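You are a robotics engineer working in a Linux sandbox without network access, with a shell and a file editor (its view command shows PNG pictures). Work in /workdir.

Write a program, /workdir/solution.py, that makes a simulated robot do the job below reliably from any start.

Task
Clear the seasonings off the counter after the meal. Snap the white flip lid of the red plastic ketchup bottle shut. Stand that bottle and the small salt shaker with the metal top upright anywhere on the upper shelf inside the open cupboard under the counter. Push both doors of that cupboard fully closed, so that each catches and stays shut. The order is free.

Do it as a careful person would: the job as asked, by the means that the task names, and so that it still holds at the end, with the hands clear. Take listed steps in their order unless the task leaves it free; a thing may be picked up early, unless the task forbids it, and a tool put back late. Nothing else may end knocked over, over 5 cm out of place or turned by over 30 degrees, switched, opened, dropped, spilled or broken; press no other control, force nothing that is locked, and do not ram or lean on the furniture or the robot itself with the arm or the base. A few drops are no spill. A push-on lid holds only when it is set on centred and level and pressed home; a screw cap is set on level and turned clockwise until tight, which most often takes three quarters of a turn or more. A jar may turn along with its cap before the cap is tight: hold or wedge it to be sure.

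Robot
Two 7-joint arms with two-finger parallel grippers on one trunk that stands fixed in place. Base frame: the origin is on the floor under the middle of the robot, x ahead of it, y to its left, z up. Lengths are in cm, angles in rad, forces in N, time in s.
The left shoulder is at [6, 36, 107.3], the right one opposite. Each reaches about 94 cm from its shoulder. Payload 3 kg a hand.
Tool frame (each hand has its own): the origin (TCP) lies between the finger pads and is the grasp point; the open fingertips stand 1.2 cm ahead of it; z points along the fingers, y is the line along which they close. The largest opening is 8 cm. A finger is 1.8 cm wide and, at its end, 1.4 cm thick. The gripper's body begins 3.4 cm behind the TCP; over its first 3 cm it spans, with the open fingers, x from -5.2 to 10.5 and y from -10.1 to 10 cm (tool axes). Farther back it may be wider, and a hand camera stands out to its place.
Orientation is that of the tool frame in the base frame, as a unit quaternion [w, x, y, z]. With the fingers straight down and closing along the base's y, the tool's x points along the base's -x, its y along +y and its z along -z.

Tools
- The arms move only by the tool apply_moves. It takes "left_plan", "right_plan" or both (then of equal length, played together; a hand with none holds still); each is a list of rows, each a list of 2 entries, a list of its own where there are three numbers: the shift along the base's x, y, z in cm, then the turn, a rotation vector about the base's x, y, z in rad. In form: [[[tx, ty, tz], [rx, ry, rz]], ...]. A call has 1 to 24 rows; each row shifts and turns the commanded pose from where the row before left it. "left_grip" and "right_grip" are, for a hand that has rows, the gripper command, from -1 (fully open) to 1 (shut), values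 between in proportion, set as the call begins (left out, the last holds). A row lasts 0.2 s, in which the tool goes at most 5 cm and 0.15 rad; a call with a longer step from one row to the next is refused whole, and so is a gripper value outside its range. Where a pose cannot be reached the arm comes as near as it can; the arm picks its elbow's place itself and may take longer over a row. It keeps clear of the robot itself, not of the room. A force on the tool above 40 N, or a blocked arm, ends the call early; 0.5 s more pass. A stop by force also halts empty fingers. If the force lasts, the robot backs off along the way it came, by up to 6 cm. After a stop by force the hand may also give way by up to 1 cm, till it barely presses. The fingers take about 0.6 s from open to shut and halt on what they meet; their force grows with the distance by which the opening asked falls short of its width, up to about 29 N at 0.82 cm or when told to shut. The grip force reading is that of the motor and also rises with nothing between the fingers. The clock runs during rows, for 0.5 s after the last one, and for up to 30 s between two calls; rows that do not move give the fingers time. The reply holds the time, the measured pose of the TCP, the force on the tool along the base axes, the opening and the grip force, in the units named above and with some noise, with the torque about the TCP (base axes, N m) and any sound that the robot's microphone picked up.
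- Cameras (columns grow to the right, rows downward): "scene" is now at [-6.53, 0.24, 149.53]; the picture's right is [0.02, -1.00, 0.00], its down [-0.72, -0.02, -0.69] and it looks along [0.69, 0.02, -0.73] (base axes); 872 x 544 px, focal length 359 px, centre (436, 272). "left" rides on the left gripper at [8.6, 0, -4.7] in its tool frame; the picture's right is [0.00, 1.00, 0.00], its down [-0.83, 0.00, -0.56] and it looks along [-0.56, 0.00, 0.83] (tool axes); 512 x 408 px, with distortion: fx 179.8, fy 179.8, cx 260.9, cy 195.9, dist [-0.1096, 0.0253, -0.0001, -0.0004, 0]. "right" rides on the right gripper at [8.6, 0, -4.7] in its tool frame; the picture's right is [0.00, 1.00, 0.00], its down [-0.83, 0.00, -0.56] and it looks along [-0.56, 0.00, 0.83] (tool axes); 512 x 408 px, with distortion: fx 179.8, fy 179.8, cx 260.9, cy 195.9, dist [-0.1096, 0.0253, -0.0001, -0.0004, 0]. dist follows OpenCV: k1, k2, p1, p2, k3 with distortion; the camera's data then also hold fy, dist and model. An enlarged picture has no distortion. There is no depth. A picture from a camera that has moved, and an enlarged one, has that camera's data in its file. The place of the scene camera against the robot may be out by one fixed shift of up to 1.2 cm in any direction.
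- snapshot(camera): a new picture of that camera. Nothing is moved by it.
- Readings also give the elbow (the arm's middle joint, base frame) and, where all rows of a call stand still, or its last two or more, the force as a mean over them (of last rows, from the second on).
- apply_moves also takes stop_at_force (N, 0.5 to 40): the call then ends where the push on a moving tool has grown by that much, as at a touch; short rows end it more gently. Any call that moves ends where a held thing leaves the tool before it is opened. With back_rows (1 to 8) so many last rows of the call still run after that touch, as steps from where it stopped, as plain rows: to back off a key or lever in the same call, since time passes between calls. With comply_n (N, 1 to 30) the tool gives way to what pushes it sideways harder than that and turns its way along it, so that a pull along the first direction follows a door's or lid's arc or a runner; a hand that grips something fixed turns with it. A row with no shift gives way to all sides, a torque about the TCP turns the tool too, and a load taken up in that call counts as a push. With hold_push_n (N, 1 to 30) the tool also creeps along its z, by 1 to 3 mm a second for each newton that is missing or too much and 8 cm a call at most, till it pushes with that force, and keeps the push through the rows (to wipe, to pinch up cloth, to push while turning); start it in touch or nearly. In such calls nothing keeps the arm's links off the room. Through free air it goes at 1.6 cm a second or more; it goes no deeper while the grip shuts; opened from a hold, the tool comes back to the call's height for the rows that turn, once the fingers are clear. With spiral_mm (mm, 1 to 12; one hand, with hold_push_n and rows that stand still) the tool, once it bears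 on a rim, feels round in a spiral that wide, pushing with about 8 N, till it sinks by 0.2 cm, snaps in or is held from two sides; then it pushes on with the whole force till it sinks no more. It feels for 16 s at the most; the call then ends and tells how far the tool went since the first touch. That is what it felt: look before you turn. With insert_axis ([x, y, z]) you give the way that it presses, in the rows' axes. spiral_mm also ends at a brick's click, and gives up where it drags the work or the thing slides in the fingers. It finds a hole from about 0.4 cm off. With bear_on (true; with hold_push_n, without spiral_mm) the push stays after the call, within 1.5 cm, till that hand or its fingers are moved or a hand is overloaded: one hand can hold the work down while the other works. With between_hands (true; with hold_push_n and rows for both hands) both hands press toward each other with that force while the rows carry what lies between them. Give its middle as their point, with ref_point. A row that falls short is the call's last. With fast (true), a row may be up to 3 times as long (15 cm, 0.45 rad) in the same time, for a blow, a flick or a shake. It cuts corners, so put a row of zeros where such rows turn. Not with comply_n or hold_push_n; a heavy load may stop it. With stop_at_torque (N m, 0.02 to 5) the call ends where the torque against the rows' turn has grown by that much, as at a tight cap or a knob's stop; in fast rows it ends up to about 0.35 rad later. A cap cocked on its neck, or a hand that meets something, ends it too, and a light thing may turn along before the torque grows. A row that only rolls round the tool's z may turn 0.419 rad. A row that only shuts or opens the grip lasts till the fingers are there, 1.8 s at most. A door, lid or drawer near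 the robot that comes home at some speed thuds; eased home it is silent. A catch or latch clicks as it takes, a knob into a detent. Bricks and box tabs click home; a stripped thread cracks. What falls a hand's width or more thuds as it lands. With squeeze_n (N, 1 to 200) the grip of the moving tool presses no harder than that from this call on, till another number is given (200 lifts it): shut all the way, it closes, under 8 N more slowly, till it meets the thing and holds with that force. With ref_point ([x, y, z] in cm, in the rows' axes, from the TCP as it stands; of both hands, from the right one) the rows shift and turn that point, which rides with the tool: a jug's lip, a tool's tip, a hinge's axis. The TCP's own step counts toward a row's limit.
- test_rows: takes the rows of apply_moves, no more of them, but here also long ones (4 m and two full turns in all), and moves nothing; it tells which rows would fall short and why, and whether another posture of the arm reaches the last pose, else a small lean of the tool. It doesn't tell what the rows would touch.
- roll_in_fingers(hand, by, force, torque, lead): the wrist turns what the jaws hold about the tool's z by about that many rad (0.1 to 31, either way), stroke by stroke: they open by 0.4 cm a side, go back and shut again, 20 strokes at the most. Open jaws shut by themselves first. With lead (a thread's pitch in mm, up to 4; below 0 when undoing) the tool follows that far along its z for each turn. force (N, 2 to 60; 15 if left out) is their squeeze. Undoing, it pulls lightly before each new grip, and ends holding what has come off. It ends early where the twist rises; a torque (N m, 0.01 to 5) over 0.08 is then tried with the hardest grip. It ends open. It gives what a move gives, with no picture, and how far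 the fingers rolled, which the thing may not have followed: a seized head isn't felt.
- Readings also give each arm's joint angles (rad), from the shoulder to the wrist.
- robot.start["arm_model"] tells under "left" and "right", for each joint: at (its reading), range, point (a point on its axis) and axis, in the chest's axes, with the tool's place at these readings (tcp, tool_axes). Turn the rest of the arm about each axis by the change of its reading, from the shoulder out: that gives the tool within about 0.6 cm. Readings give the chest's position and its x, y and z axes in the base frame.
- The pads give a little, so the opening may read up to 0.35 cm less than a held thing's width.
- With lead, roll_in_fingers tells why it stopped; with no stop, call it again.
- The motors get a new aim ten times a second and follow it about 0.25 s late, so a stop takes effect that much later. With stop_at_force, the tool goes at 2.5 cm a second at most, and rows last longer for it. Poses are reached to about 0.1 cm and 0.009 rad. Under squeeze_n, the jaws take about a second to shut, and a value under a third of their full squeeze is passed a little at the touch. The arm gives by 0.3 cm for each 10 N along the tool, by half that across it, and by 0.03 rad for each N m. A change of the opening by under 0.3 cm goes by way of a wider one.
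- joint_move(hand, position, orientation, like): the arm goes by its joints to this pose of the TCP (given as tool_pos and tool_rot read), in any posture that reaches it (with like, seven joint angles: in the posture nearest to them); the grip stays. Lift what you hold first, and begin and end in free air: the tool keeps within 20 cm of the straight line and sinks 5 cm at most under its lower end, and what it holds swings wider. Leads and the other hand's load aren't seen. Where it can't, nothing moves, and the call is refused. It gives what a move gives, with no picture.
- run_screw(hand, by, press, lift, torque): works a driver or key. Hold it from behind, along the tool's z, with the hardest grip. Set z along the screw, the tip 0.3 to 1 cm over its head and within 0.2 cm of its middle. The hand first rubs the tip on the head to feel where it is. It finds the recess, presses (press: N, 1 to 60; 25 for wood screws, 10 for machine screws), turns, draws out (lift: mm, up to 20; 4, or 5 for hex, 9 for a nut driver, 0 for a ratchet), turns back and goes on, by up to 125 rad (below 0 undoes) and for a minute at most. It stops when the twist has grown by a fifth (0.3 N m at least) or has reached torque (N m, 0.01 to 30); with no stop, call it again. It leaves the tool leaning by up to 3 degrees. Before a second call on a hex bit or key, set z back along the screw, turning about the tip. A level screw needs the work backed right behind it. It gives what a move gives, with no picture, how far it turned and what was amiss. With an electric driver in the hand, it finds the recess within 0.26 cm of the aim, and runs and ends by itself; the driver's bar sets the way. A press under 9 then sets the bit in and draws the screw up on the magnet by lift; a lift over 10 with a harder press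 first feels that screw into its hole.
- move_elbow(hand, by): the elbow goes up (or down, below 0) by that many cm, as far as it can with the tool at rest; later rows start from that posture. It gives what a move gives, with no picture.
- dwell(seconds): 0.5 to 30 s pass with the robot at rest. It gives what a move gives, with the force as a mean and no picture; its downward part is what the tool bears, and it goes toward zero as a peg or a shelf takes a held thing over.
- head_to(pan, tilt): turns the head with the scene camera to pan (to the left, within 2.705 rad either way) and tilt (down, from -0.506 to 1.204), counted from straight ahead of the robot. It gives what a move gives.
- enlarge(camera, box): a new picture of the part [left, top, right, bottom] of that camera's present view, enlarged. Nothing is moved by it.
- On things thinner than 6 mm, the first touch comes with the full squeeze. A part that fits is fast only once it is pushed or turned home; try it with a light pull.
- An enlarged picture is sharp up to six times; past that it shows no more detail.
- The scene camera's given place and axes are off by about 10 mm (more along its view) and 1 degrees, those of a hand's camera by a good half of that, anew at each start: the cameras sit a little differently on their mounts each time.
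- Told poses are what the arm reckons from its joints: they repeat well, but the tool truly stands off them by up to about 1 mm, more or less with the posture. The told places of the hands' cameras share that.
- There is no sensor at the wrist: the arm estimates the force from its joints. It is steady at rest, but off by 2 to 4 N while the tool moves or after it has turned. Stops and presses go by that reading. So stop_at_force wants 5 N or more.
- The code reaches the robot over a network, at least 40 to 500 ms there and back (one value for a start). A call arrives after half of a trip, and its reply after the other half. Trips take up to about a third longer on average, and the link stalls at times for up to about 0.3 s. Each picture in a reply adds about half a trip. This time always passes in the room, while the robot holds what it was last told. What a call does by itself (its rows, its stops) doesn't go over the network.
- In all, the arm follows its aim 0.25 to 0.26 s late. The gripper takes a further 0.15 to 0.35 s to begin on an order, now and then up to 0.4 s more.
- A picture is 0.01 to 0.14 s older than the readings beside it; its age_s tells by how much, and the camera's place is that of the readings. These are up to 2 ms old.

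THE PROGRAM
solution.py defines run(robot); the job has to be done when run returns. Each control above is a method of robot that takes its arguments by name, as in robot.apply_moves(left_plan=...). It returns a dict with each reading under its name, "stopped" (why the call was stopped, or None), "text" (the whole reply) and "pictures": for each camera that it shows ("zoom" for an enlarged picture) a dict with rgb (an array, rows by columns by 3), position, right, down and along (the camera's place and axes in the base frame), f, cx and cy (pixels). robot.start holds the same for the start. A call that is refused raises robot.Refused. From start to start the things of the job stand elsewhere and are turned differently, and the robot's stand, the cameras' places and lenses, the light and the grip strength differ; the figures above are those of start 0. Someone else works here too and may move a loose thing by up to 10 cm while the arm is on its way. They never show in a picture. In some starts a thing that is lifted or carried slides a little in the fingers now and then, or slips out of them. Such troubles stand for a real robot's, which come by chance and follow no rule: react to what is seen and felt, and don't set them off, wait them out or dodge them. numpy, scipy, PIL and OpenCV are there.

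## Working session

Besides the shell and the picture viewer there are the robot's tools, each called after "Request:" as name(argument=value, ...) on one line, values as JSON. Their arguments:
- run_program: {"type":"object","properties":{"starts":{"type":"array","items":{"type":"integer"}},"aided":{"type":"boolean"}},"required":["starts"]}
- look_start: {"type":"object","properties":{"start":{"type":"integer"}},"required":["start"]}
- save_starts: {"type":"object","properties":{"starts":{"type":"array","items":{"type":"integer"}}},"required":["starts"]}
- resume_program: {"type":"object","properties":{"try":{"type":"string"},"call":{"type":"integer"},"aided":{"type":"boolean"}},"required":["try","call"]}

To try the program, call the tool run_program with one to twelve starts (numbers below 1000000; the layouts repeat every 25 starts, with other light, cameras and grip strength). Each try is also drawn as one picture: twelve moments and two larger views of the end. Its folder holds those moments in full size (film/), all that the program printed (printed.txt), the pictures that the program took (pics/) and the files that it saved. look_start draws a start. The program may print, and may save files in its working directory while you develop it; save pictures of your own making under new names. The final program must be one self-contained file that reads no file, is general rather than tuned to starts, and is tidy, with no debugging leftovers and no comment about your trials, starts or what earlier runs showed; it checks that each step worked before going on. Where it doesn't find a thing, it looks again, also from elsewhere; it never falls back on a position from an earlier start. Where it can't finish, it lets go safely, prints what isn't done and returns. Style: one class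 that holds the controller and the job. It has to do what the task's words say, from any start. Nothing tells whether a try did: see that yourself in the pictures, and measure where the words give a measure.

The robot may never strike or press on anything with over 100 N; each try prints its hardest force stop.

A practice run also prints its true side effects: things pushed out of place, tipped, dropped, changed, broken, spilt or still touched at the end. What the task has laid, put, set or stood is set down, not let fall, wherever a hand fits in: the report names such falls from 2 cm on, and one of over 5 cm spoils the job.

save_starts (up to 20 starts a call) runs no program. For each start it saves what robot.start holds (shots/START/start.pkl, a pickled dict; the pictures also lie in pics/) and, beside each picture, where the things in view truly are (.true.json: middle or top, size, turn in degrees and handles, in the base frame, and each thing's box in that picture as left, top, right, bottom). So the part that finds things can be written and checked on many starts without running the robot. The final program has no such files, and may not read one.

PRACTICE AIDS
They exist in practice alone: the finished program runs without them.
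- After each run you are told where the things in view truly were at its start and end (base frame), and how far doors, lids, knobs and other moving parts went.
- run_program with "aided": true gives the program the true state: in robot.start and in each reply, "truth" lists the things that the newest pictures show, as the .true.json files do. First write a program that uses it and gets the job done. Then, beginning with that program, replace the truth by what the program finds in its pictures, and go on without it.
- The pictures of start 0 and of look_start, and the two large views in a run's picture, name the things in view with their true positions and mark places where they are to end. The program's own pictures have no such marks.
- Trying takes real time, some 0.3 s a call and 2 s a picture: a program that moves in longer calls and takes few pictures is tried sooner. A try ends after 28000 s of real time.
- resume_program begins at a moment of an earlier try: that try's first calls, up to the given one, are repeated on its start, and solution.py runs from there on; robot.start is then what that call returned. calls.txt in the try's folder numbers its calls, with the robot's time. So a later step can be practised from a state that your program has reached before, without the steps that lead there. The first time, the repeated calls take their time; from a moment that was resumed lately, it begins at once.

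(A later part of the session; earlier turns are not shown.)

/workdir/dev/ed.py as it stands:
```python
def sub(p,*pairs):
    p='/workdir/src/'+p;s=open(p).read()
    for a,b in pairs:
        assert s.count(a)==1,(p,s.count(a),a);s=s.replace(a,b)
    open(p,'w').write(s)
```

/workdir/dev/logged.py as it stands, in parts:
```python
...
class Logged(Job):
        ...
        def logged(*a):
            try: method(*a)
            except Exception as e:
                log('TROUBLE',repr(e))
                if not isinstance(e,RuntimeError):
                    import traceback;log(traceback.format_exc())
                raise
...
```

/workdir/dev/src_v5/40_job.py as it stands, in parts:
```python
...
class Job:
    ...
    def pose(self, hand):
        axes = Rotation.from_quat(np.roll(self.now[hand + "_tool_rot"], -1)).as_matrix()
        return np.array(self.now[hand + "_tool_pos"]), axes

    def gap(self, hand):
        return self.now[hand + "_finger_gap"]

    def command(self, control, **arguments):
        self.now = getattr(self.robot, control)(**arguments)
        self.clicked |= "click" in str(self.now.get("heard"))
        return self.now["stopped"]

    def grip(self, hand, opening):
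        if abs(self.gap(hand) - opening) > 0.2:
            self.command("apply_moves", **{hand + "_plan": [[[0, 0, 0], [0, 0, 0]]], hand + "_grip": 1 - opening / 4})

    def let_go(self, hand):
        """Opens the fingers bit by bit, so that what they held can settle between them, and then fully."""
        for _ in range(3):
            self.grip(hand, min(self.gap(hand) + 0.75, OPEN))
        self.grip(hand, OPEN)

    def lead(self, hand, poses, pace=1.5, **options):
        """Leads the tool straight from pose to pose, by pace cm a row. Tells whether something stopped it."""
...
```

```bash
cd /workdir && cat > /tmp/e.py <<'EOF'
exec(open('/workdir/dev/ed.py').read())
sub('/workdir/src/40_job.py',('''        """Opens the fingers bit by bit, so that what they held can settle between them, and then fully."""
        for _ in range(3):
            self.grip(hand, min(self.gap(hand) + 0.75, OPEN))
        self.grip(hand, OPEN)
''','''        """Opens and sinks the fingers bit by bit, so that what they held settles and no rim of it hangs on them."""
        pos, axes = self.pose(hand)
        for sunk in (0.3, 0.5, 0.6):
            self.grip(hand, min(self.gap(hand) + 0.75, OPEN))
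            self.lead(hand, [(pos - sunk * UP, axes)], 0.25, stop_at_force=6)
        self.grip(hand, OPEN)
'''))
EOF
python3 /tmp/e.py; grep -n -B3 -A8 ", 7[01]\.[0-9]*\] gap [34]" runs/030_start245/log.txt | cut -c1-200 | tail -30; head -3 runs/031_start245/log.txt | cut -c1-200; grep -c . runs/031_start245/calls.txt; grep -n "21[0-9]\.\|20[0-9]\." runs/031_start245/calls.txt | head -0
```

```text
180- 306.9 apply r p[75.7, -49.3, 72.85] gap 3.88 F[0.4, 0.9, -2.3]   | b[76.3, -49.3, 64.0] tilt 2 s[73.7, -59.8, 56.7] tilt 0 [0.1, 20.0, 90.0]
181-   PIC 40 right looks_shifted
182-   LIKE bottle 0.54
183: 310.7 apply r p[75.86, -49.31, 71.03] gap 3.88 F[-0.6, 1.1, 0.3]  stopped in row 10 (right hand): the force on the tool changed by as mu | b[76.4, -49.3, 62.1] tilt 2 s[73.7, -59.8, 56.7] tilt 0 
184: 312.6 apply r p[75.73, -49.27, 71.01] gap 4.79 F[-0.5, 1.0, 0.3]   | b[76.5, -49.7, 62.1] tilt 1 s[73.7, -59.8, 56.7] tilt 0 [-0.0, 20.0, 90.0]
185- 314.1 apply r p[75.73, -49.28, 70.97] gap 7.99 F[-1.1, -0.3, -0.7]   | b[76.7, -51.3, 62.0] tilt 0 s[73.7, -59.8, 56.7] tilt 0 [-0.0, 20.0, 90.0]
186- 316.5 apply r p[67.79, -50.3, 71.03] gap 7.99 F[0.8, 0.3, 0.2]   | b[76.6, -51.4, 62.0] tilt 0 s[73.7, -59.8, 56.7] tilt 0 [-0.0, 20.0, 90.0]
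187-   PIC 41 right confirm
188-   CHECK bottle ly0 z52 fit -0.08 ev -4 d [0.07 0.12 0.02]
189-   FIND bottle ly0 n1 fit 0.38 ev 19 at [ 76.57 -51.24   1.69]
190-TROUBLE RuntimeError('the bottle is not seen where it should be')
191-== find the bottle again 43
192- 320.4 apply r p[60.38, -51.1, 74.71] gap 7.99 F[0.7, 0.7, -1.7]   | b[76.6, -51.4, 62.0] tilt 0 s[73.7, -59.8, 56.7] tilt 0 [-0.0, 20.0, 90.0]
rot [[ 0.   -0.13  0.99]
 [ 0.    0.99  0.13]
 [-1.    0.    0.  ]] [-0.6, 1.1, 0.3] [0.03, -0.25, -0.19]
161Traceback (most recent call last):
  File "/tmp/e.py", line 2, in <module>
    sub('/workdir/src/40_job.py',('''        """Opens the fingers bit by bit, so that what they held can settle between them, and then fully."""
    ~~~^^^^^^^^^^^^^^^^^^^^^^^^^^^^^^^^^^^^^^^^^^^^^^^^^^^^^^^^^^^^^^^^^^^^^^^^^^^^^^^^^^^^^^^^^^^^^^^^^^^^^^^^^^^^^^^^^^^^^^^^^^^^^^^^^^^^^^^^^
            for _ in range(3):
            ^^^^^^^^^^^^^^^^^^
    ...<7 lines>...
            self.grip(hand, OPEN)
            ^^^^^^^^^^^^^^^^^^^^^
    '''))
    ^^^^^
  File "<string>", line 2, in sub
FileNotFoundError: [Errno 2] No such file or directory: '/workdir/src//workdir/src/40_job.py'
```

```bash
cd /workdir && sed -i "s#/workdir/src/40_job.py#40_job.py#" /tmp/e.py && python3 /tmp/e.py && sed -n 36,48p src/40_job.py; grep -n "310\.[0-9] s" runs/030_start245/calls.txt; cat > dev/t_rel.py <<'EOF'
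exec(open('/workdir/dev/logged.py').read())
def run(robot):
    j=Logged(robot);h=min(HANDS,key=j.gap)
    j.let_go(h)
    j.command('dwell',seconds=1)
EOF
```

```text
    def grip(self, hand, opening):
        if abs(self.gap(hand) - opening) > 0.2:
            self.command("apply_moves", **{hand + "_plan": [[[0, 0, 0], [0, 0, 0]]], hand + "_grip": 1 - opening / 4})

    def let_go(self, hand):
        """Opens and sinks the fingers bit by bit, so that what they held settles and no rim of it hangs on them."""
        pos, axes = self.pose(hand)
        for sunk in (0.3, 0.5, 0.6):
            self.grip(hand, min(self.gap(hand) + 0.75, OPEN))
            self.lead(hand, [(pos - sunk * UP, axes)], 0.25, stop_at_force=6)
        self.grip(hand, OPEN)

144:144 310.7 s apply_moves
```

Request:
resume_program(try="033_start262", call=133, aided=true)

```text
start 262: the program ran to its end; ended at 234 s after 8 calls; force stops 0; side effects: none; picture: runs/036_start262/film.png
truly, at the start (base frame, cm): tomato ketchup bottle flip lid middle [92.1, 24.6, 113.0], turned to 100.0 degrees (shut 0.0, open 150.0); tomato ketchup bottle middle [92.1, 21.9, 101.2], turned 0.0 degrees; salt shaker middle [79.4, 27.5, 95.8], turned -104.0 degrees; left cupboard door middle [59.4, 55.5, 51.3], turned to 20.0 degrees (shut 0.0, open 108.0); right cupboard door middle [43.5, -13.0, 51.3], turned to 90.0 degrees (shut 0.0, open 108.0)
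truly, at the end (base frame, cm): tomato ketchup bottle flip lid middle [76.9, 8.2, 72.3], turned to -0.0 degrees (shut 0.0, open 150.0); tomato ketchup bottle middle [76.8, 8.2, 62.0], turned 42.0 degrees; left cupboard door middle [59.4, 55.5, 51.3], turned to 20.0 degrees (shut 0.0, open 108.0); right cupboard door middle [43.5, -13.0, 51.3], turned to 90.0 degrees (shut 0.0, open 108.0); tumbler middle [84.0, -5.3, 56.9], turned -90.0 degrees; cereal bowl middle [84.0, 37.7, 55.7], turned -90.0 degrees; raw chicken nugget middle [95.0, -7.0, 93.3], turned -89.0 degrees; raw chicken nugget middle [99.2, -3.6, 93.3], turned 94.0 degrees; skimmer middle [106.5, 11.5, 92.3], turned 1.0 degrees; dinner plate middle [101.5, -7.0, 92.6], turned -90.0 degrees; raw chicken nugget middle [99.2, -10.5, 93.3], turned -93.0 degrees; raw chicken nugget middle [104.0, -3.6, 93.3], turned -87.0 degrees; raw chicken nugget middle [104.0, -10.5, 93.2], turned 87.0 degrees; raw chicken nugget middle [108.3, -7.0, 93.4], turned 91.0 degrees
truly, parts that move: tomato ketchup bottle flip lid turns from 0 (shut) to 150 (open) degrees: 100 at the start, -0 to 100 on the way, -0 at the end; left cupboard door turns from 0 (shut) to 108 (open) degrees: 20 at the start, 20 to 20 on the way, 20 at the end; right cupboard door turns from 0 (shut) to 108 (open) degrees: 90 at the start, 90 to 90 on the way, 90 at the end
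```

Request:
resume_program(try="030_start245", call=144, aided=true)

```text
start 245: the program ran to its end; ended at 323 s after 8 calls; force stops 0; side effects: none; picture: runs/037_start245/film.png
truly, at the start (base frame, cm): tomato ketchup bottle flip lid middle [92.1, -7.3, 113.0], turned to 100.0 degrees (shut 0.0, open 150.0); tomato ketchup bottle middle [90.2, -5.4, 101.2], turned -135.0 degrees; salt shaker middle [75.5, -12.0, 95.8], turned 109.0 degrees; left cupboard door middle [59.3, -4.5, 51.3], turned to 20.0 degrees (shut 0.0, open 108.0); right cupboard door middle [43.5, -73.0, 51.3], turned to 90.0 degrees (shut 0.0, open 108.0)
truly, at the end (base frame, cm): tomato ketchup bottle flip lid middle [76.4, -49.8, 72.3], turned to -0.0 degrees (shut 0.0, open 150.0); tomato ketchup bottle middle [76.4, -49.8, 62.0], turned -169.0 degrees; top cupboard shelf top [96.0, -28.3, 52.3], turned -90.0 degrees; salt shaker middle [73.7, -59.8, 56.7], turned 66.0 degrees; left cupboard door middle [59.3, -4.5, 51.3], turned to 20.0 degrees (shut 0.0, open 108.0); right cupboard door middle [43.5, -73.0, 51.3], turned to 90.0 degrees (shut 0.0, open 108.0); tumbler middle [84.0, -65.3, 56.9], turned -90.0 degrees; cereal bowl middle [84.0, -22.3, 55.7], turned -90.0 degrees; raw chicken nugget middle [95.0, -67.0, 93.3], turned -89.0 degrees; raw chicken nugget middle [99.2, -63.6, 93.3], turned 94.0 degrees; skimmer middle [106.5, -48.5, 92.3], turned 1.0 degrees; dinner plate middle [101.5, -67.0, 92.6], turned -90.0 degrees; raw chicken nugget middle [99.2, -70.5, 93.3], turned -93.0 degrees; raw chicken nugget middle [104.0, -63.6, 93.3], turned -87.0 degrees; raw chicken nugget middle [104.0, -70.5, 93.2], turned 87.0 degrees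; raw chicken nugget middle [108.3, -67.0, 93.4], turned 91.0 degrees
truly, parts that move: tomato ketchup bottle flip lid turns from 0 (shut) to 150 (open) degrees: 100 at the start, -0 to 100 on the way, -0 at the end; left cupboard door turns from 0 (shut) to 108 (open) degrees: 20 at the start, 20 to 20 on the way, 20 at the end; right cupboard door turns from 0 (shut) to 108 (open) degrees: 90 at the start, 90 to 90 on the way, 90 at the end
```

```bash
cd /workdir && cut -c1-200 runs/036*/log.txt; echo; cut -c1-200 runs/037*/log.txt
```

```text
 226.0 apply l p[76.32, 9.18, 71.2] gap 4.6 F[-1.0, -0.9, -0.5]   | b[76.7, 8.5, 62.1] tilt 2 [0.1, 20.0, 90.0]
 227.1 apply l p[76.36, 9.23, 71.01] gap 4.6 F[0.1, 0.9, 0.1]   | b[76.7, 8.6, 62.1] tilt 2 [-0.0, 20.0, 90.0]
 228.2 apply l p[76.36, 9.24, 70.99] gap 5.3 F[0.0, 0.6, -0.2]   | b[76.7, 8.4, 62.1] tilt 1 [-0.0, 20.0, 90.0]
 229.3 apply l p[76.35, 9.2, 70.75] gap 5.3 F[-0.4, -0.2, 1.5]   | b[76.8, 8.4, 62.1] tilt 1 [-0.0, 20.0, 90.0]
 230.6 apply l p[76.34, 9.12, 70.76] gap 6.0 F[0.0, -0.5, 0.9]   | b[76.8, 8.2, 62.0] tilt 0 [-0.0, 20.0, 90.0]
 231.4 apply l p[76.27, 9.22, 70.59] gap 6.0 F[1.6, -0.1, -0.4]   | b[76.8, 8.2, 62.0] tilt 0 [-0.0, 20.0, 90.0]
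 232.7 apply l p[76.36, 9.21, 70.64] gap 8.0 F[1.5, -0.7, -0.8]   | b[76.8, 8.2, 62.0] tilt 0 [-0.0, 20.0, 90.0]
 234.4 dwell r p[50.88, -35.98, 146.26] gap 8.0 F[-0.2, 3.3, 1.4]   | b[76.8, 8.2, 62.0] tilt 0 [-0.0, 20.0, 90.0]

 312.6 apply r p[75.75, -49.28, 71.03] gap 4.59 F[-0.7, 0.7, 1.5]   | b[76.4, -49.7, 62.1] tilt 1 s[73.7, -59.8, 56.7] tilt 0 [-0.0, 20.0, 90.0]
 314.0 apply r p[75.84, -49.34, 70.73] gap 4.59 F[0.1, -1.4, 0.3]   | b[76.4, -49.7, 62.1] tilt 1 s[73.7, -59.8, 56.7] tilt 0 [-0.0, 20.0, 90.0]
 315.6 apply r p[75.84, -49.35, 70.73] gap 5.3 F[0.5, -0.3, -0.1]   | b[76.4, -49.8, 62.0] tilt 0 s[73.7, -59.8, 56.7] tilt 0 [-0.0, 20.0, 90.0]
 316.8 apply r p[75.83, -49.33, 70.54] gap 5.3 F[-0.3, -0.6, -0.5]   | b[76.4, -49.8, 62.0] tilt 0 s[73.7, -59.8, 56.7] tilt 0 [-0.0, 20.0, 90.0]
 318.3 apply r p[75.83, -49.34, 70.54] gap 6.09 F[0.0, -0.5, -0.7]   | b[76.4, -49.8, 62.0] tilt 0 s[73.7, -59.8, 56.7] tilt 0 [-0.0, 20.0, 90.0]
 319.4 apply r p[75.84, -49.34, 70.43] gap 6.09 F[-0.1, 0.5, 1.3]   | b[76.4, -49.8, 62.0] tilt 0 s[73.7, -59.8, 56.7] tilt 0 [-0.0, 20.0, 90.0]
 321.1 apply r p[75.84, -49.35, 70.43] gap 7.99 F[-0.2, 0.2, 0.6]   | b[76.4, -49.8, 62.0] tilt 0 s[73.7, -59.8, 56.7] tilt 0 [-0.0, 20.0, 90.0]
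 323.1 dwell r p[75.84, -49.35, 70.43] gap 7.99 F[-0.4, -0.3, 0.7]   | b[76.4, -49.8, 62.0] tilt 0 s[73.7, -59.8, 56.7] tilt 0 [-0.0, 20.0, 90.0]
```

```bash
cd /workdir && echo "exec(open('/workdir/dev/logged.py').read())" > solution.py && cat src/30_vision.py src/34_things.py src/36_clutter.py | head -c 29500
```

```text
# ------------------------------------------------------------------ pictures
def make_view(camera, picture, balls, fault):
    """A picture with its camera's data; balls (x, y, z, radius) cover the parts of the robot that may hide things."""
    u, _, vt = np.linalg.svd(np.array([picture["right"], picture["down"], picture["along"]], float).T)
    rgb = np.ascontiguousarray(picture["rgb"][..., :3])
    view = SimpleNamespace(camera=camera, picture=picture, balls=balls, rgb=rgb, size=np.array(rgb.shape[1::-1]),
                           told=(np.array(picture["position"], float), u @ vt), f=picture["f"], made={},
                           centre=np.array([picture["cx"], picture["cy"]]), bend=list(picture.get("dist", (0, 0)))[:2])
    remount(view, fault)
    rows, columns = np.mgrid[2:rgb.shape[0] + 2:4, 2:rgb.shape[1] + 2:4]
    ways = rays(view, np.stack([columns, rows], -1))
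    toward = balls[:, :3] - view.pos
    outside = (toward ** 2).sum(1) - balls[:, 3] ** 2
    hidden = np.array([(row @ toward[outside > 4].T > np.sqrt(outside[outside > 4])).any(1) for row in ways])
    if camera in HANDS:
        hidden |= ways @ view.axes[:, 1] > 0.8 * (ways @ view.axes[:, 2])
    view.clear = cv2.resize(1 - hidden.astype(np.float32), None, fx=4, fy=4)[:rgb.shape[0], :rgb.shape[1]]
    return view


def remount(view, fault):
    """Corrects the place of a view's camera by a shift and a turn in the camera's own axes."""
    pos, axes = view.told
    view.pos, view.axes = pos + axes @ fault[:3], axes @ Rotation.from_rotvec(fault[3:]).as_matrix()


def project(view, points):
    """The pixels of points; those behind the camera land far outside the picture."""
    local = (np.asarray(points, np.float32) - view.pos.astype(np.float32)) @ view.axes.astype(np.float32)
    flat = local[..., :2] / np.maximum(local[..., 2:], 1e-2)
    if any(view.bend):
        r2 = np.minimum((flat ** 2).sum(-1, keepdims=True), 9)
        flat = flat * (1 + r2 * (view.bend[0] + view.bend[1] * r2))
    return (flat * view.f + view.centre).astype(np.float32)


def rays(view, pixels):
    flat = bent = (np.asarray(pixels, float) - view.centre) / view.f
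    for _ in range(20 if any(view.bend) else 0):
        r2 = (flat ** 2).sum(-1, keepdims=True)
        flat = (flat + bent / (1 + r2 * (view.bend[0] + view.bend[1] * r2))) / 2
    return unit(np.concatenate([flat, np.ones(flat.shape[:-1] + (1,))], -1)) @ view.axes.T


def on_level(view, points, level):
    """Where the lines of sight through the points meet a level plane."""
    way = points - view.pos
    return view.pos + way * ((level - view.pos[2]) / np.minimum(way[..., 2:], -1e-3))


def sample(image, pixels):
    """The image's values at any array of pixels; zero outside."""
    flat = np.clip(pixels.reshape(-1, 2), -9, 9999).astype(np.float32)
    padded = np.resize(flat, (len(flat) // 1024 + 1, 1024, 2))
    values = cv2.remap(image, padded, None, cv2.INTER_LINEAR, borderMode=cv2.BORDER_CONSTANT)
    return values.reshape((-1,) + image.shape[2:])[:len(flat)].reshape(pixels.shape[:-1] + image.shape[2:])


def layer(view, make, *options):
    """An image derived from a view; those used last are kept."""
    key = make, options
    view.made[key] = view.made.pop(key) if key in view.made else make(view, *options)
    if len(view.made) > 5:
        del view.made[next(iter(view.made))]
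    return view.made[key]


def tones(view, blur):
    """Brightness and two colour axes on a log scale, so that steps in them do not depend on the light."""
    red, green, blue = np.log(cv2.GaussianBlur(view.rgb.astype(np.float32), (0, 0), blur) + 12).transpose(2, 0, 1)
    return np.dstack([(red + green + blue) / 3, red - green, (red + green) / 2 - blue])


def slopes(view, blur):
    """The structure tensor (xx, xy, yy) of the tones, scaled to the height of a step."""
    image = tones(view, blur) * (math.hypot(blur, 0.8) * 2.5 / 8)
    across, down = (cv2.Sobel(image, cv2.CV_32F, *order) for order in ((1, 0), (0, 1)))
    return np.dstack([(across * across).sum(2), (across * down).sum(2), (down * down).sum(2)])


def edge_nearness(view, width):
    """For twelve directions, how near each pixel is to an edge that runs that way, less what is usual there."""
    xx, xy, yy = cv2.GaussianBlur(slopes(view, 1.0), (0, 0), 1.0).transpose(2, 0, 1)
    strength, normal = np.sqrt(np.hypot(xx - yy, 2 * xy)), np.arctan2(2 * xy, xx - yy) / 2
    across, down = ((1000 * strength * part(normal)).astype(np.int16) for part in (np.cos, np.sin))
    edges = cv2.Canny(across, down, 60, 110, L2gradient=True)
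    maps = []
    for direction in np.arange(12) * np.pi / 12:
        along = (edges > 0) & (np.abs(np.cos(normal - direction)) < 0.2)
        near = np.exp(-0.5 * (cv2.distanceTransform(np.uint8(~along), cv2.DIST_L2, 3) / width) ** 2)
        maps.append(np.float16((near - cv2.blur(near, (int(12 * width) | 1,) * 2)) * view.clear))
    return np.stack(maps)


def near_edges(view, points, tangents):
    """A tolerant measure of how well the picture shows edges through the points along the tangents."""
    maps = layer(view, edge_nearness, view.f * (0.014 if view.camera in HANDS else 0.016))
    pixels = project(view, points)
    way = project(view, points + tangents) - pixels
    direction = np.round(np.arctan2(way[..., 1], way[..., 0]) * 12 / np.pi).astype(int) % 12
    index = np.clip(pixels, 0, view.size - 1).astype(int)
    return np.float32(maps[direction, index[..., 1], index[..., 0]]) * np.all(np.abs(pixels - index) < 1, -1)


def on_edges(view, points, tangents, blur):
    """How clearly (0 to 1) the picture shows edges exactly through the points along the tangents."""
    pixels = project(view, points)
    way = project(view, points + 0.2 * tangents) - pixels
    x, y = np.moveaxis(way / (np.linalg.norm(way, axis=-1, keepdims=True) + 1e-6), -1, 0)
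    xx, xy, yy = np.moveaxis(sample(layer(view, slopes, blur), pixels), -1, 0)
    across, along = (np.sqrt(np.maximum(v, 0)) for v in (xx * y * y - 2 * xy * x * y + yy * x * x,
                                                       xx * x * x + 2 * xy * x * y + yy * y * y))
    step = np.maximum(across - 1.5 * along, 0)
    return step / (step + 0.2) * sample(view.clear, pixels)


def climb(rate, start, spread, rng, rounds=8, count=160):
    """The values near start that rate best, and their rating (cross-entropy search)."""
    best, spread = np.array(start, float), np.array(spread, float)
    for _ in range(rounds):
        trials = best + spread * np.vstack([np.zeros(len(best)), rng.normal(size=(count, len(best)))])
        ratings = rate(trials)
        order = np.argsort(-ratings)
        best, spread = trials[order[0]], 0.4 * spread + 0.5 * trials[order[:count // 10]].std(0)
    return best, ratings[order[0]]


def lattice(frame, xs, ys, level):
    """Points in rows and columns on a level plane, given in a frame."""
    return placed(frame, np.stack([*np.meshgrid(xs, ys, indexing="ij"), np.full((len(xs), len(ys)), level)], -1))


def find_pads(views):
    """The pixels of the open fingers' black pads, which stay dark in all these views of one hand; None if unsure."""
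    brightest = cv2.GaussianBlur(np.max([view.rgb.mean(2) for view in views], 0), (0, 0), 0.7)
    found = []
    for pad in PADS:
        u, v = project(views[0], views[0].pos + views[0].axes @ pad).astype(int)
        area = brightest[v - 45:v + 46, u - 55:u + 56]
        dark = np.uint8(area < 0.6 * np.percentile(area, 3) + 0.4 * np.percentile(area, 40))
        dark = cv2.morphologyEx(dark, cv2.MORPH_OPEN, np.ones((7, 7)))
        count, _, stats, middles = cv2.connectedComponentsWithStats(dark)
        blobs = [n for n in range(1, count) if 600 < stats[n, 4] < 2600 and stats[n, 2:4].max() < 66]
        if len(blobs) != 1:
            return None
        found.append(middles[blobs[0]] + [u - 55, v - 45])
    return np.array(found)


def match_grain(views, kitchen):
    """Pairs of views and their pixels that show the same grain on the counter."""
    half, slack = 20, 28
    spots = np.float32(lattice(kitchen, np.arange(-7, 45, 0.1), np.arange(-40, 40, 0.1), COUNTER))
    grains, shown, pairs = [], [], []
    for view in views:
        pixels = project(view, spots)
        flat = sample(tones(view, 0.5)[..., 0], pixels)
        grains.append(np.clip(cv2.GaussianBlur(flat, (0, 0), 1) - cv2.GaussianBlur(flat, (0, 0), 4), -0.04, 0.04))
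        shown.append(cv2.erode(sample(view.clear, pixels), np.ones((2 * half, 2 * half))) > 0.9)
    middles = (range(half + slack, size - half - slack, 40) for size in spots.shape[:2])
    for (i, j), u, v in itertools.product(itertools.combinations(range(len(views)), 2), *middles):
        if shown[i][u, v] and shown[j][u, v] and np.linalg.norm(views[i].pos - views[j].pos) > 3:
            patch, area = (grains[n][u - r:u + r + 1, v - r:v + r + 1] for n, r in ((i, half), (j, half + slack)))
            match = cv2.matchTemplate(area, patch, cv2.TM_CCOEFF_NORMED)
            _, best, _, (b, a) = cv2.minMaxLoc(match)
            if best > max(0.4, 1.4 * cv2.circle(match, (b, a), 5, 0, -1).max()):
                pairs.append((i, j, *project(views[i], spots[u, v]),
                              *project(views[j], spots[u + a - slack, v + b - slack])))
    pairs = np.reshape(pairs, (-1, 6))
    return pairs[:, :2].astype(int), pairs[:, 2:].reshape(-1, 2, 2)


def calibrate(views, kitchen):
    """How each hand's camera sits off its told place, from the counter's grain and the pads in its views."""
    which, pixels = match_grain(views, kitchen)
    hands = sorted({view.camera for view in views})
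    wide = [[view for view in views if view.camera == hand and view.bend[0]] for hand in hands]
    pads = [find_pads(some) for some in wide]
    usual = np.tile([0.5, 0.5, 1, 0.01, 0.01, 0.01], len(hands))

    def misses(faults, tolerance):
        points, off = np.zeros((len(which), 2, 3)), []
        for n, view in enumerate(views):
            remount(view, faults.reshape(-1, 6)[hands.index(view.camera)])
            points[which == n] = on_level(view, view.pos + rays(view, pixels[which == n]), COUNTER)
        for (view, *_), found in zip(wide, pads):
            if found is not None:
                toward = PADS @ view.told[1].T + view.told[0] - view.pos
                off.append(np.cross(rays(view, found), toward).ravel() / 0.08)
        apart = np.diff(points[..., :2], axis=1).ravel()
        apart *= tolerance / np.hypot(tolerance, apart) / 0.1 * np.sqrt(60 / max(len(which), 60))
        return np.concatenate([apart, *off, faults / usual])

    faults = 0 * usual
    for tolerance in (1.0, 0.2):
        faults = least_squares(misses, faults, x_scale=usual, args=(tolerance,)).x
    return dict(zip(hands, faults.reshape(-1, 6)))


# ------------------------------------------------------------------ seeing the cupboard
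def in_frames(frames, points):
    """Points (or rows of them) given in many frames (rows of x, y, yaw), in the base frame."""
    return points @ rot_z(frames[:, 2]).transpose(0, 2, 1) + frames[:, None] * [1, 1, 0]


def under_counter(view, frames, points):
    """Whether the counter hides the points (one row for each kitchen frame)."""
    inward = heading(frames[:, 2])[:, None]
    depths = [((on_level(view, points, level) - frames[:, None]) * inward).sum(2) for level in (COUNTER, 88.1)]
    return (np.maximum(*depths) > COUNTER_EDGE - 0.3) & (view.pos[2] > COUNTER)


def rate_counter_edge(views, frames, measure, span=90):
    along = np.arange(-span, span + 1, 3.0)
    points = in_frames(frames, np.stack([np.full(len(along), COUNTER_EDGE), along, np.full(len(along), COUNTER)], 1))
    return sum(measure(view, points, heading(frames[:, 2] + np.pi / 2)[:, None]).sum(1) for view in views)


def rate_door(views, frames, side, angles, measure, depths):
    """How well the views show a door's top, free and bottom edges, taken at these depths behind its face."""
    out, up = np.arange(3, DOOR_WIDTH, 3.0), np.arange(DOOR_FOOT + 3, DOOR_TOP, 6.0)
    rim = np.array([(-side * r, DOOR_TOP, 1, 0) for r in out] + [(-side * r, DOOR_FOOT, 1, 0) for r in out[::3]]
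                   + [(-side * DOOR_WIDTH, z, 0, 1) for z in up])         # y and z of a point and of its tangent
    doors = np.c_[in_frames(frames, np.array([[0, side * HINGE, 0]]))[:, 0, :2], frames[:, 2] - side * angles]
    tangents = in_frames(doors * [0, 0, 1], np.c_[np.zeros(len(rim)), rim[:, 2:]])
    total = np.zeros(len(frames))
    for depth in depths:
        points = in_frames(doors, np.c_[np.full(len(rim), depth), rim[:, :2]])
        for view in views:
            shown = ~under_counter(view, frames, points)
            if len(depths) > 1:
                facing = (((view.pos - points[:, 0]) * heading(doors[:, 2])).sum(1) > 0) == (depth > 0)
                end_on = ((view.pos - points[:, -1]) * tangents[:, 0]).sum(1) * side < 0
                shown &= facing[:, None] | (rim[:, 1] == DOOR_TOP) | (end_on[:, None] & (rim[:, 3] == 1))
            total += (measure(view, points, tangents) * shown).sum(1)
    return total


def find_cupboard(views, rng):
    """A rough kitchen frame and the doors' angles from any views of them; None if nothing fits clearly."""
    def rate(rows):
        return (rate_counter_edge(views, rows[:, :3], near_edges)
                + sum(rate_door(views, rows[:, :3], side, rows[:, column], near_edges, [1.0])
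                      for column, side in ((3, 1), (4, -1))))

    yaws, distances = np.radians(np.arange(-120, 121, 1.5)), np.arange(25, 125, 1.5)
    yaw, distance = grid(yaws, distances)
    lines = np.c_[heading(yaw)[:, :2] * distance[:, None], yaw]
    rating = np.array([rate_counter_edge(views, row, near_edges) for row in np.split(lines, len(yaws))])
    peaks = np.flatnonzero(rating == ndimage.maximum_filter(rating, 5))
    found = []
    for line in lines[peaks[np.argsort(-rating.flat[peaks])[:5]]]:
        shifts, angles = np.arange(-80, 81, 2.0), np.radians(np.arange(3, 109, 3))
        frames = line + np.outer(shifts, heading(line[2] + np.pi / 2))
        left, right = (np.stack([rate_door(views, frames, side, angle, near_edges, [1.0]) for angle in angles], 1)
                       for side in (1, -1))
        i = np.argmax(left.max(1) + right.max(1))
        start = [*frames[i], angles[left[i].argmax()], angles[right[i].argmax()]]
        found.append(climb(rate, start, [1, 1, 0.015, 0.03, 0.03], rng, 5))
    best, rating = max(found, key=lambda pair: pair[1])
    rival = max([other for row, other in found if np.linalg.norm(row[:2] - best[:2]) > 8], default=0)
    return best if rating > max(85, 1.15 * rival) else None


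def fit_cupboard(views, start, spread, rng):
    """The kitchen frame and the doors' angles near start that fit the views' edges exactly."""
    for blur, scale in ((2.5, 1.0), (1.0, 0.35)):
        def measure(view, points, tangents, blur=blur):
            return on_edges(view, points, tangents, blur)

        def rate(rows, measure=measure):
            return (rate_counter_edge(views, rows[:, :3], measure)
                    + sum(rate_door(views, rows[:, :3], side, rows[:, column], measure, [0, DOOR_THICK])
                          for column, side in ((3, 1), (4, -1))))

        start, _ = climb(rate, start, np.multiply(spread, scale), rng, 8, 300)
    return start


def find_door(views, kitchen, side):
    """How far a door stands open; None if no open door shows clearly."""
    def rate(angles, measure, depths):
        return rate_door(views, np.tile(kitchen, (len(angles), 1)), side, angles, measure, depths)

    angles = np.radians(np.arange(9, 112.0))
    angles = angles[np.argmax(rate(angles, near_edges, [1.0]))] + np.radians(np.arange(-4, 4, 0.2))
    rating = rate(angles, lambda *edges: on_edges(*edges, 1.0), [0, DOOR_THICK])
    return angles[np.argmax(rating)] if rating.max() > 20 else None


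# ------------------------------------------------------------------ seeing the things
def make_shape(profile, rims, step, cores=()):
    """An upright shape. Rows of its profile and rims hold height, two half widths and roundness (2 for an ellipse);
    a rim's row also tells whether it is a top (1), a bottom (-1) or a band. Its cores (height and three half
    axes) are ellipsoids inside the thing, which hide what lies behind them."""
    profile = np.array(profile, float)
    z = np.arange(profile[0, 0] + step / 2, profile[-1, 0], step)
    below, here, above = (np.stack([np.interp(z + off, profile[:, 0], column) for column in profile.T], 1)
                          for off in (-0.05, 0, 0.05))
    return SimpleNamespace(sides=np.c_[here[:, :3], (above - below)[:, 1:3] / 0.1, here[:, 3]], rims=rims, cores=cores)


def make_cylinder(radius, low, high, rims, cores=()):
    return make_shape([(z, radius, radius, 2) for z in (low, high)],
                      [(z, r, r, 2, end) for z, r, end in rims], min(0.7, (high - low) / 2), cores)


BOTTLE_BODY = make_shape([(0.3, 2.35, 3.85, 1.55), (1, 2.43, 3.95, 1.55), (4.7, 2.43, 3.97, 1.55),
                          (7.3, 2.15, 3.55, 1.55), (10.3, 2.45, 3.97, 1.55), (12.6, 2.45, 3.97, 1.55),
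                          (14, 2.22, 3.5, 1.6), (15, 1.98, 2.98, 1.7), (16, 1.9, 2.47, 1.8), (17.4, 1.7, 1.75, 2)],
                         [(0.2, 2.27, 3.78, 1.55, -1)], 0.9,
                         [(19.2, 2.1, 2.1, 1.3), (11.8, 2.3, 3.75, 4)])
BOTTLE_CAP = make_cylinder(1.95, 18.05, 19.5, [(18.05, 1.95, -1), (19.5, 1.95, 1)], [(14.5, 1.9, 2.9, 3.5)])
BOTTLE_LID = make_cylinder(1.93, -0.1, 0.85, [(-0.1, 1.93, -1), (0.85, 1.93, 1)])
SHAKER_BODY = make_cylinder(1.8, 0.2, 5.2, [(0.1, 1.78, -1), (3.25, 1.6, 0), (5.2, 1.6, 1)], [(7.5, 1.7, 1.7, 1.3)])
SHAKER_CAP = make_cylinder(1.6, 6.8, 8.1, [(6.8, 1.58, -1), (7.95, 1.58, 1), (8.65, 0.85, 1)])
SHAPES = {"bottle": (BOTTLE_BODY, BOTTLE_CAP), "shaker": (SHAKER_BODY, SHAKER_CAP)}


def section(a, b, normal, roundness):
    """The point at which a section with half widths a and b faces that way, and how far out it lies."""
    cos, sin = a * np.cos(normal), b * np.sin(normal)
    reach = (np.abs(cos) ** roundness + np.abs(sin) ** roundness) ** (1 / roundness)
    return (a * np.sign(cos) * (np.abs(cos) / reach) ** (roundness - 1),
            b * np.sign(sin) * (np.abs(sin) / reach) ** (roundness - 1), reach)


def outline(view, shape, origins, axes):
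    """Points, tangents and outward directions of a shape's edges in each pose, and which of them face the view."""
    eye = np.einsum("nji,nj->ni", axes, view.pos - origins)[:, None]
    away, toward = np.hypot(eye[..., 0], eye[..., 1]), bearing(eye)
    z, a, b, slope_a, slope_b, roundness = np.repeat(shape.sides, 2, 0).T
    side = np.tile([1, -1], len(shape.sides))
    normal = toward + side * np.pi / 2
    for _ in range(2):
        slope = slope_a * np.cos(normal) ** 2 + slope_b * np.sin(normal) ** 2
        cos = (section(a, b, normal, roundness)[2] + slope * (eye[..., 2] - z)) / away
        normal = toward + side * np.arccos(np.clip(cos, -1, 1))
    points = np.stack([*section(a, b, normal, roundness)[:2], z + 0 * normal], -1)
    outward = heading(normal) - slope[..., None] * UP
    parts = [(points, unit(np.cross(outward, points - eye)), outward, np.abs(cos) < 0.9)]
    for z, a, b, roundness, end in shape.rims:
        normal = toward + np.linspace(-np.pi, np.pi, int(5 * (a + b)), endpoint=False)
        x, y, reach = section(a, b, normal, roundness)
        shown = (away * np.cos(normal - toward) > reach) | (end * (eye[..., 2] - z) > 0)
        parts.append((np.stack([x, y, z + 0 * x], -1), heading(normal + np.pi / 2), heading(normal) + end * UP, shown))
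    points, tangents, outward, shown = (np.concatenate(part, 1) for part in zip(*parts))
    for height, *size in shape.cores:
        start, sight = (points - height * UP) / size, unit((eye - points) / size)
        ahead = -(start * sight).sum(2)
        shown &= (ahead < 0) | ((start ** 2).sum(2) - ahead ** 2 > 1)
    across = unit(np.cross(tangents, points - eye))
    outward, back = across * np.sign((across * outward).sum(2, keepdims=True)), axes.transpose(0, 2, 1)
    return origins[:, None] + points @ back, tangents @ back, outward @ back, shown


def redness(view, blur):
    return np.clip((tones(view, blur)[..., 1] - 0.5) / 0.3, 0, 1) * view.clear


def contrast(view, blur):
    """How much more the brightness varies about each pixel than in its surroundings."""
    bright = tones(view, 0.5)[..., 0]
    spread = cv2.GaussianBlur(bright ** 2, (0, 0), blur) - cv2.GaussianBlur(bright, (0, 0), blur) ** 2
    spread = np.minimum(np.sqrt(np.abs(spread)) / 0.15, 1)
    return (spread - cv2.blur(spread, (int(20 * blur),) * 2)) * view.clear


def blur_for(view, size, place):
    """The blur in pixels that stands for a size at that place, in coarse steps."""
    return max(0.8, 1.3 ** round(math.log(size * view.f / np.linalg.norm(place - view.pos), 1.3)))


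def rate_shape(views, shape, origins, axes, detail):
    """The evidence in the views for a shape in each pose, and the number of its points that they can show."""
    evidence, count = np.zeros((2, len(origins)))
    for view in views:
        points, tangents, outward, shown = outline(view, shape, origins, axes)
        blur = blur_for(view, detail, np.median(points[:, 0], 0))
        step = max(0.5, 3 * detail)
        fit = on_edges(view, points, tangents, blur) - on_edges(view, points + step * outward, tangents, blur) / 2
        if shape is BOTTLE_BODY:
            red = layer(view, redness, blur)
            inner, outer = (sample(red, project(view, points + off * outward)) for off in (-step, step))
            fit = (fit + inner - outer) / 2
        weight = shown * sample(view.clear, project(view, points))
        evidence += (fit * shown - 0.1 * weight).sum(1)
        count += weight.sum(1)
    return evidence, count


def rate_thing(name, views, rows, level, lying, detail):
    poses = thing_poses(name, rows, level, lying)
    return sum(np.array(rate_shape(views, shape, *poses, detail)) for shape in SHAPES[name])


def fit_thing(thing, views, rng, pull=0.0):
    """The thing in the pose near its own that fits the views best, with the evidence for it; pull holds it back."""
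    def rate(rows, detail):
        return rate_thing(thing.name, views, rows, thing.level, thing.lying, detail)

    row, turning = thing.row, 0.3 if thing.lying else 0.8 * (thing.name == "bottle")
    for detail, spread in ((0.1, 0.25),) if pull else ((0.25, 0.4), (0.1, 0.15)):
        row, _ = climb(lambda rows, detail=detail: rate(rows, detail)[0] - pull * (rows - thing.row) ** 2 @ [1, 1, 10],
                       row, spread * np.array([1, 1, turning]), rng, 4, 60)
    fitted = make_thing(thing.name, row, thing.level, thing.lying)
    (fitted.evidence,), (count,) = rate(row[None], 0.1)
    fitted.fit = fitted.evidence / max(count, 30)
    return fitted


def find_thing(name, views, places, lying, rng):
    """The thing, standing or lying at one of the places, in the pose that fits the views best."""
    red, level = name == "bottle", places[0, 2]
    yaws = np.arange(0, 2 * np.pi, 0.2) if lying else np.arange(4 if red else 1) * np.pi / 4
    heights = np.array([1.5, 6, 12, 14, 16] if red else [1, 5, 7.5, 8.5])
    images = [layer(view, redness if red else contrast, blur_for(view, 0.6, places.mean(0))) for view in views]

    def salience(rows):
        feet, axes = thing_poses(name, rows, level, lying)
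        marks = feet[:, None] + axes[:, None, :, 2] * heights[:, None]
        return sum(sample(image, project(view, marks)).sum(1) for image, view in zip(images, views))

    rows = np.c_[np.tile(places[:, :2], (len(yaws), 1)), np.repeat(yaws, len(places))]
    rows = rows[np.argsort(-np.concatenate([salience(part) for part in np.split(rows, len(yaws))]))[:2500]]
    rating = np.concatenate([rate_thing(name, views, part, level, lying, 0.3)[0] for part in np.array_split(rows, 5)])
    found = []
    for _ in range(4):
        row = rows[np.argmax(rating)]
        rating[np.linalg.norm(rows - row, axis=1) < 2] = -np.inf
        found.append(fit_thing(make_thing(name, row, level, lying), views, rng))
    return max(found, key=lambda thing: thing.evidence)


def find_lid(bottle, views):
    """The standing bottle with its yaw toward the lid's hinge, and with whether the lid stands open."""
    yaws, angles = grid(bottle.yaw + np.array([0, np.pi]), np.radians([0, 30, 50, 70, 85, 100]))
    lid = rot_z(yaws) @ rot_y(angles)
    middles = bottle.foot + rot_z(yaws) @ [2, 0, LID_PIVOT] - 2 * lid[:, :, 0]
    best = np.argmax(rate_shape(views, BOTTLE_LID, middles, lid, 0.15)[0])
    return make_thing("bottle", [*bottle.row[:2], yaws[best]], bottle.level, lid_open=bool(angles[best]))


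def find_lean(thing, views, azimuth, rng):
    """The foot of a thing that rests on its level, held from an azimuth, and how far it leans that way."""
    kind = THINGS[thing.name]

    def poses(rows):
        axes = rot_z(azimuth) @ rot_y(rows[:, 0]) @ rot_z(thing.yaw - azimuth + rows[:, 3])
        feet = thing.foot + np.c_[rows[:, 1:3], 0 * rows[:, 0]] @ rot_z(azimuth).T - kind.grip_at * axes[:, :, 2]
        feet[:, 2] = thing.level + 0.8 * kind.radius * np.abs(np.sin(rows[:, 0]))
        return feet, axes

    def rate(rows, detail):
        return sum(np.array(rate_shape(views, shape, *poses(rows), detail)) for shape in SHAPES[thing.name])

    def merit(rows, detail):
        return rate(rows, detail)[0] - 8 * (rows[:, 1:3] ** 2).sum(1)

    lean, ahead = grid(np.arange(-0.7, 0.71, 0.035), np.linspace(-1.2, 1.2, 9))
    rows = np.stack([lean, ahead, 0 * lean, 0 * lean], 1)
    row = rows[np.argmax(merit(rows, 0.25))]
    for detail, spread in ((0.25, 1.0), (0.1, 0.4)):
        row, _ = climb(partial(merit, detail=detail), row, spread * np.array([0.03, 0.3, 0.3, 0.15]), rng, 4, 60)
    (evidence,), (count,) = rate(row[None], 0.1)
    if evidence < kind.least_fit * max(count, 30):
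        raise RuntimeError(f"the {thing.name} is not seen in the fingers")
    return poses(row[None])[0][0], row[0]


def likeness(before, after, thing):
    """How alike (1 at most) a held thing's edges are in two pictures of the hand's camera."""
    region = np.zeros(after.clear.shape, np.uint8)
    for shape in SHAPES[thing.name]:
        points, _, _, shown = outline(after, shape, thing.foot[None], thing.axes[None])
        for pixel in np.clip(project(after, points[shown]), -999, 999).astype(int):
            cv2.circle(region, pixel, 12, 1, -1)
    region = (region > 0) & (after.clear > 0.5)
    fields = []
    for view in (before, after):
        xx, xy, yy = layer(view, slopes, 1.0)[region].T
        fields.append((np.stack([xx - yy, 2 * xy]) / (np.hypot(xx - yy, 2 * xy) + 0.08 ** 2)).ravel())
    return np.corrcoef(fields)[0, 1] if region.sum() > 500 else 0.0


# ------------------------------------------------------------------ seeing what else is in the way
def in_sight(eyes, points, screens):
    """Whether the lines from the points to the eyes pass the screens (blocks) by."""
    lines = points[..., None, :] + (eyes - points)[..., None, :] * np.linspace(0, 1, 20)[:, None] ** 1.5
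    passing = distance_to(screens, lines.reshape(-1, 20, 3).astype(np.float32), np.zeros(20))
    return passing.reshape(lines.shape[:-2]) > 0.7


def bare_surface(view, spots, screens):
    """Which spots (in rows from a front edge inward) a view shows, and which of them it shows bare."""
    pixels = project(view, spots)
    shown = ndimage.minimum_filter((sample(view.clear, pixels) > 0.9) & in_sight(view.pos, spots, screens), 5)
    flat = cv2.medianBlur(sample(tones(view, 0.8), pixels), 5)
    inward, across = (ndimage.gaussian_filter(flat, (1.3, 1.3, 0), order) for order in ((1, 0, 0), (0, 1, 0)))
    middle = shown & (np.linalg.norm(spots - spots.mean(1, keepdims=True), axis=2) < 32)
    for values in (flat, inward):
        values -= np.ma.median(np.ma.masked_where(np.dstack([~middle] * 3), values), 1).filled(0)[:, None]
    shown &= middle.sum(1, keepdims=True) > 30
    even = ((inward ** 2 + across ** 2).sum(2) < 0.035 ** 2) & (((flat / [0.45, 0.15, 0.2]) ** 2).sum(2) < 1)
    reached = ndimage.grey_opening(even | ~shown, 7)
    for row in range(1, len(reached)):
        reached[row] &= ndimage.maximum_filter1d(reached[row - 1], 3)
    return shown, shown & reached


def find_clutter(views, kitchen, level, screens, things):
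    """A function for the distance from all places on the counter or the shelf that the views do not show bare."""
    edge, width, height, overhang = SURFACES[level]
    spots = lattice(kitchen, np.arange(edge + 1.5, 52, 0.5), np.arange(-width, width, 0.5), level)
    screens = screens + [b for thing in things for b in thing_blocks(thing)]
    shown, bare = np.sum([bare_surface(view, spots, screens) for view in views], 0)
    taken = bare <= 0.4 * shown
    for thing in things:
        taken &= np.linalg.norm(spots - thing.foot, axis=2) > THINGS[thing.name].radius + np.where(shown > 1, 3.5, 9)
    apart = np.float32(ndimage.distance_transform_edt(~np.pad(ndimage.grey_opening(taken, 4), 40)) / 2 - overhang)
    corner, axes = np.float32(spots[0, 0]), np.float32(rot_z(kitchen[2]))

    def distances(points):
        x, y, z = np.moveaxis((points - corner) @ axes, -1, 0)
        cell = np.ravel_multi_index([(2 * v + 40.5).astype(int) for v in (x, y)], apart.shape, mode="clip")
        return np.hypot(np.maximum(apart.flat[cell], 0), np.maximum(np
```

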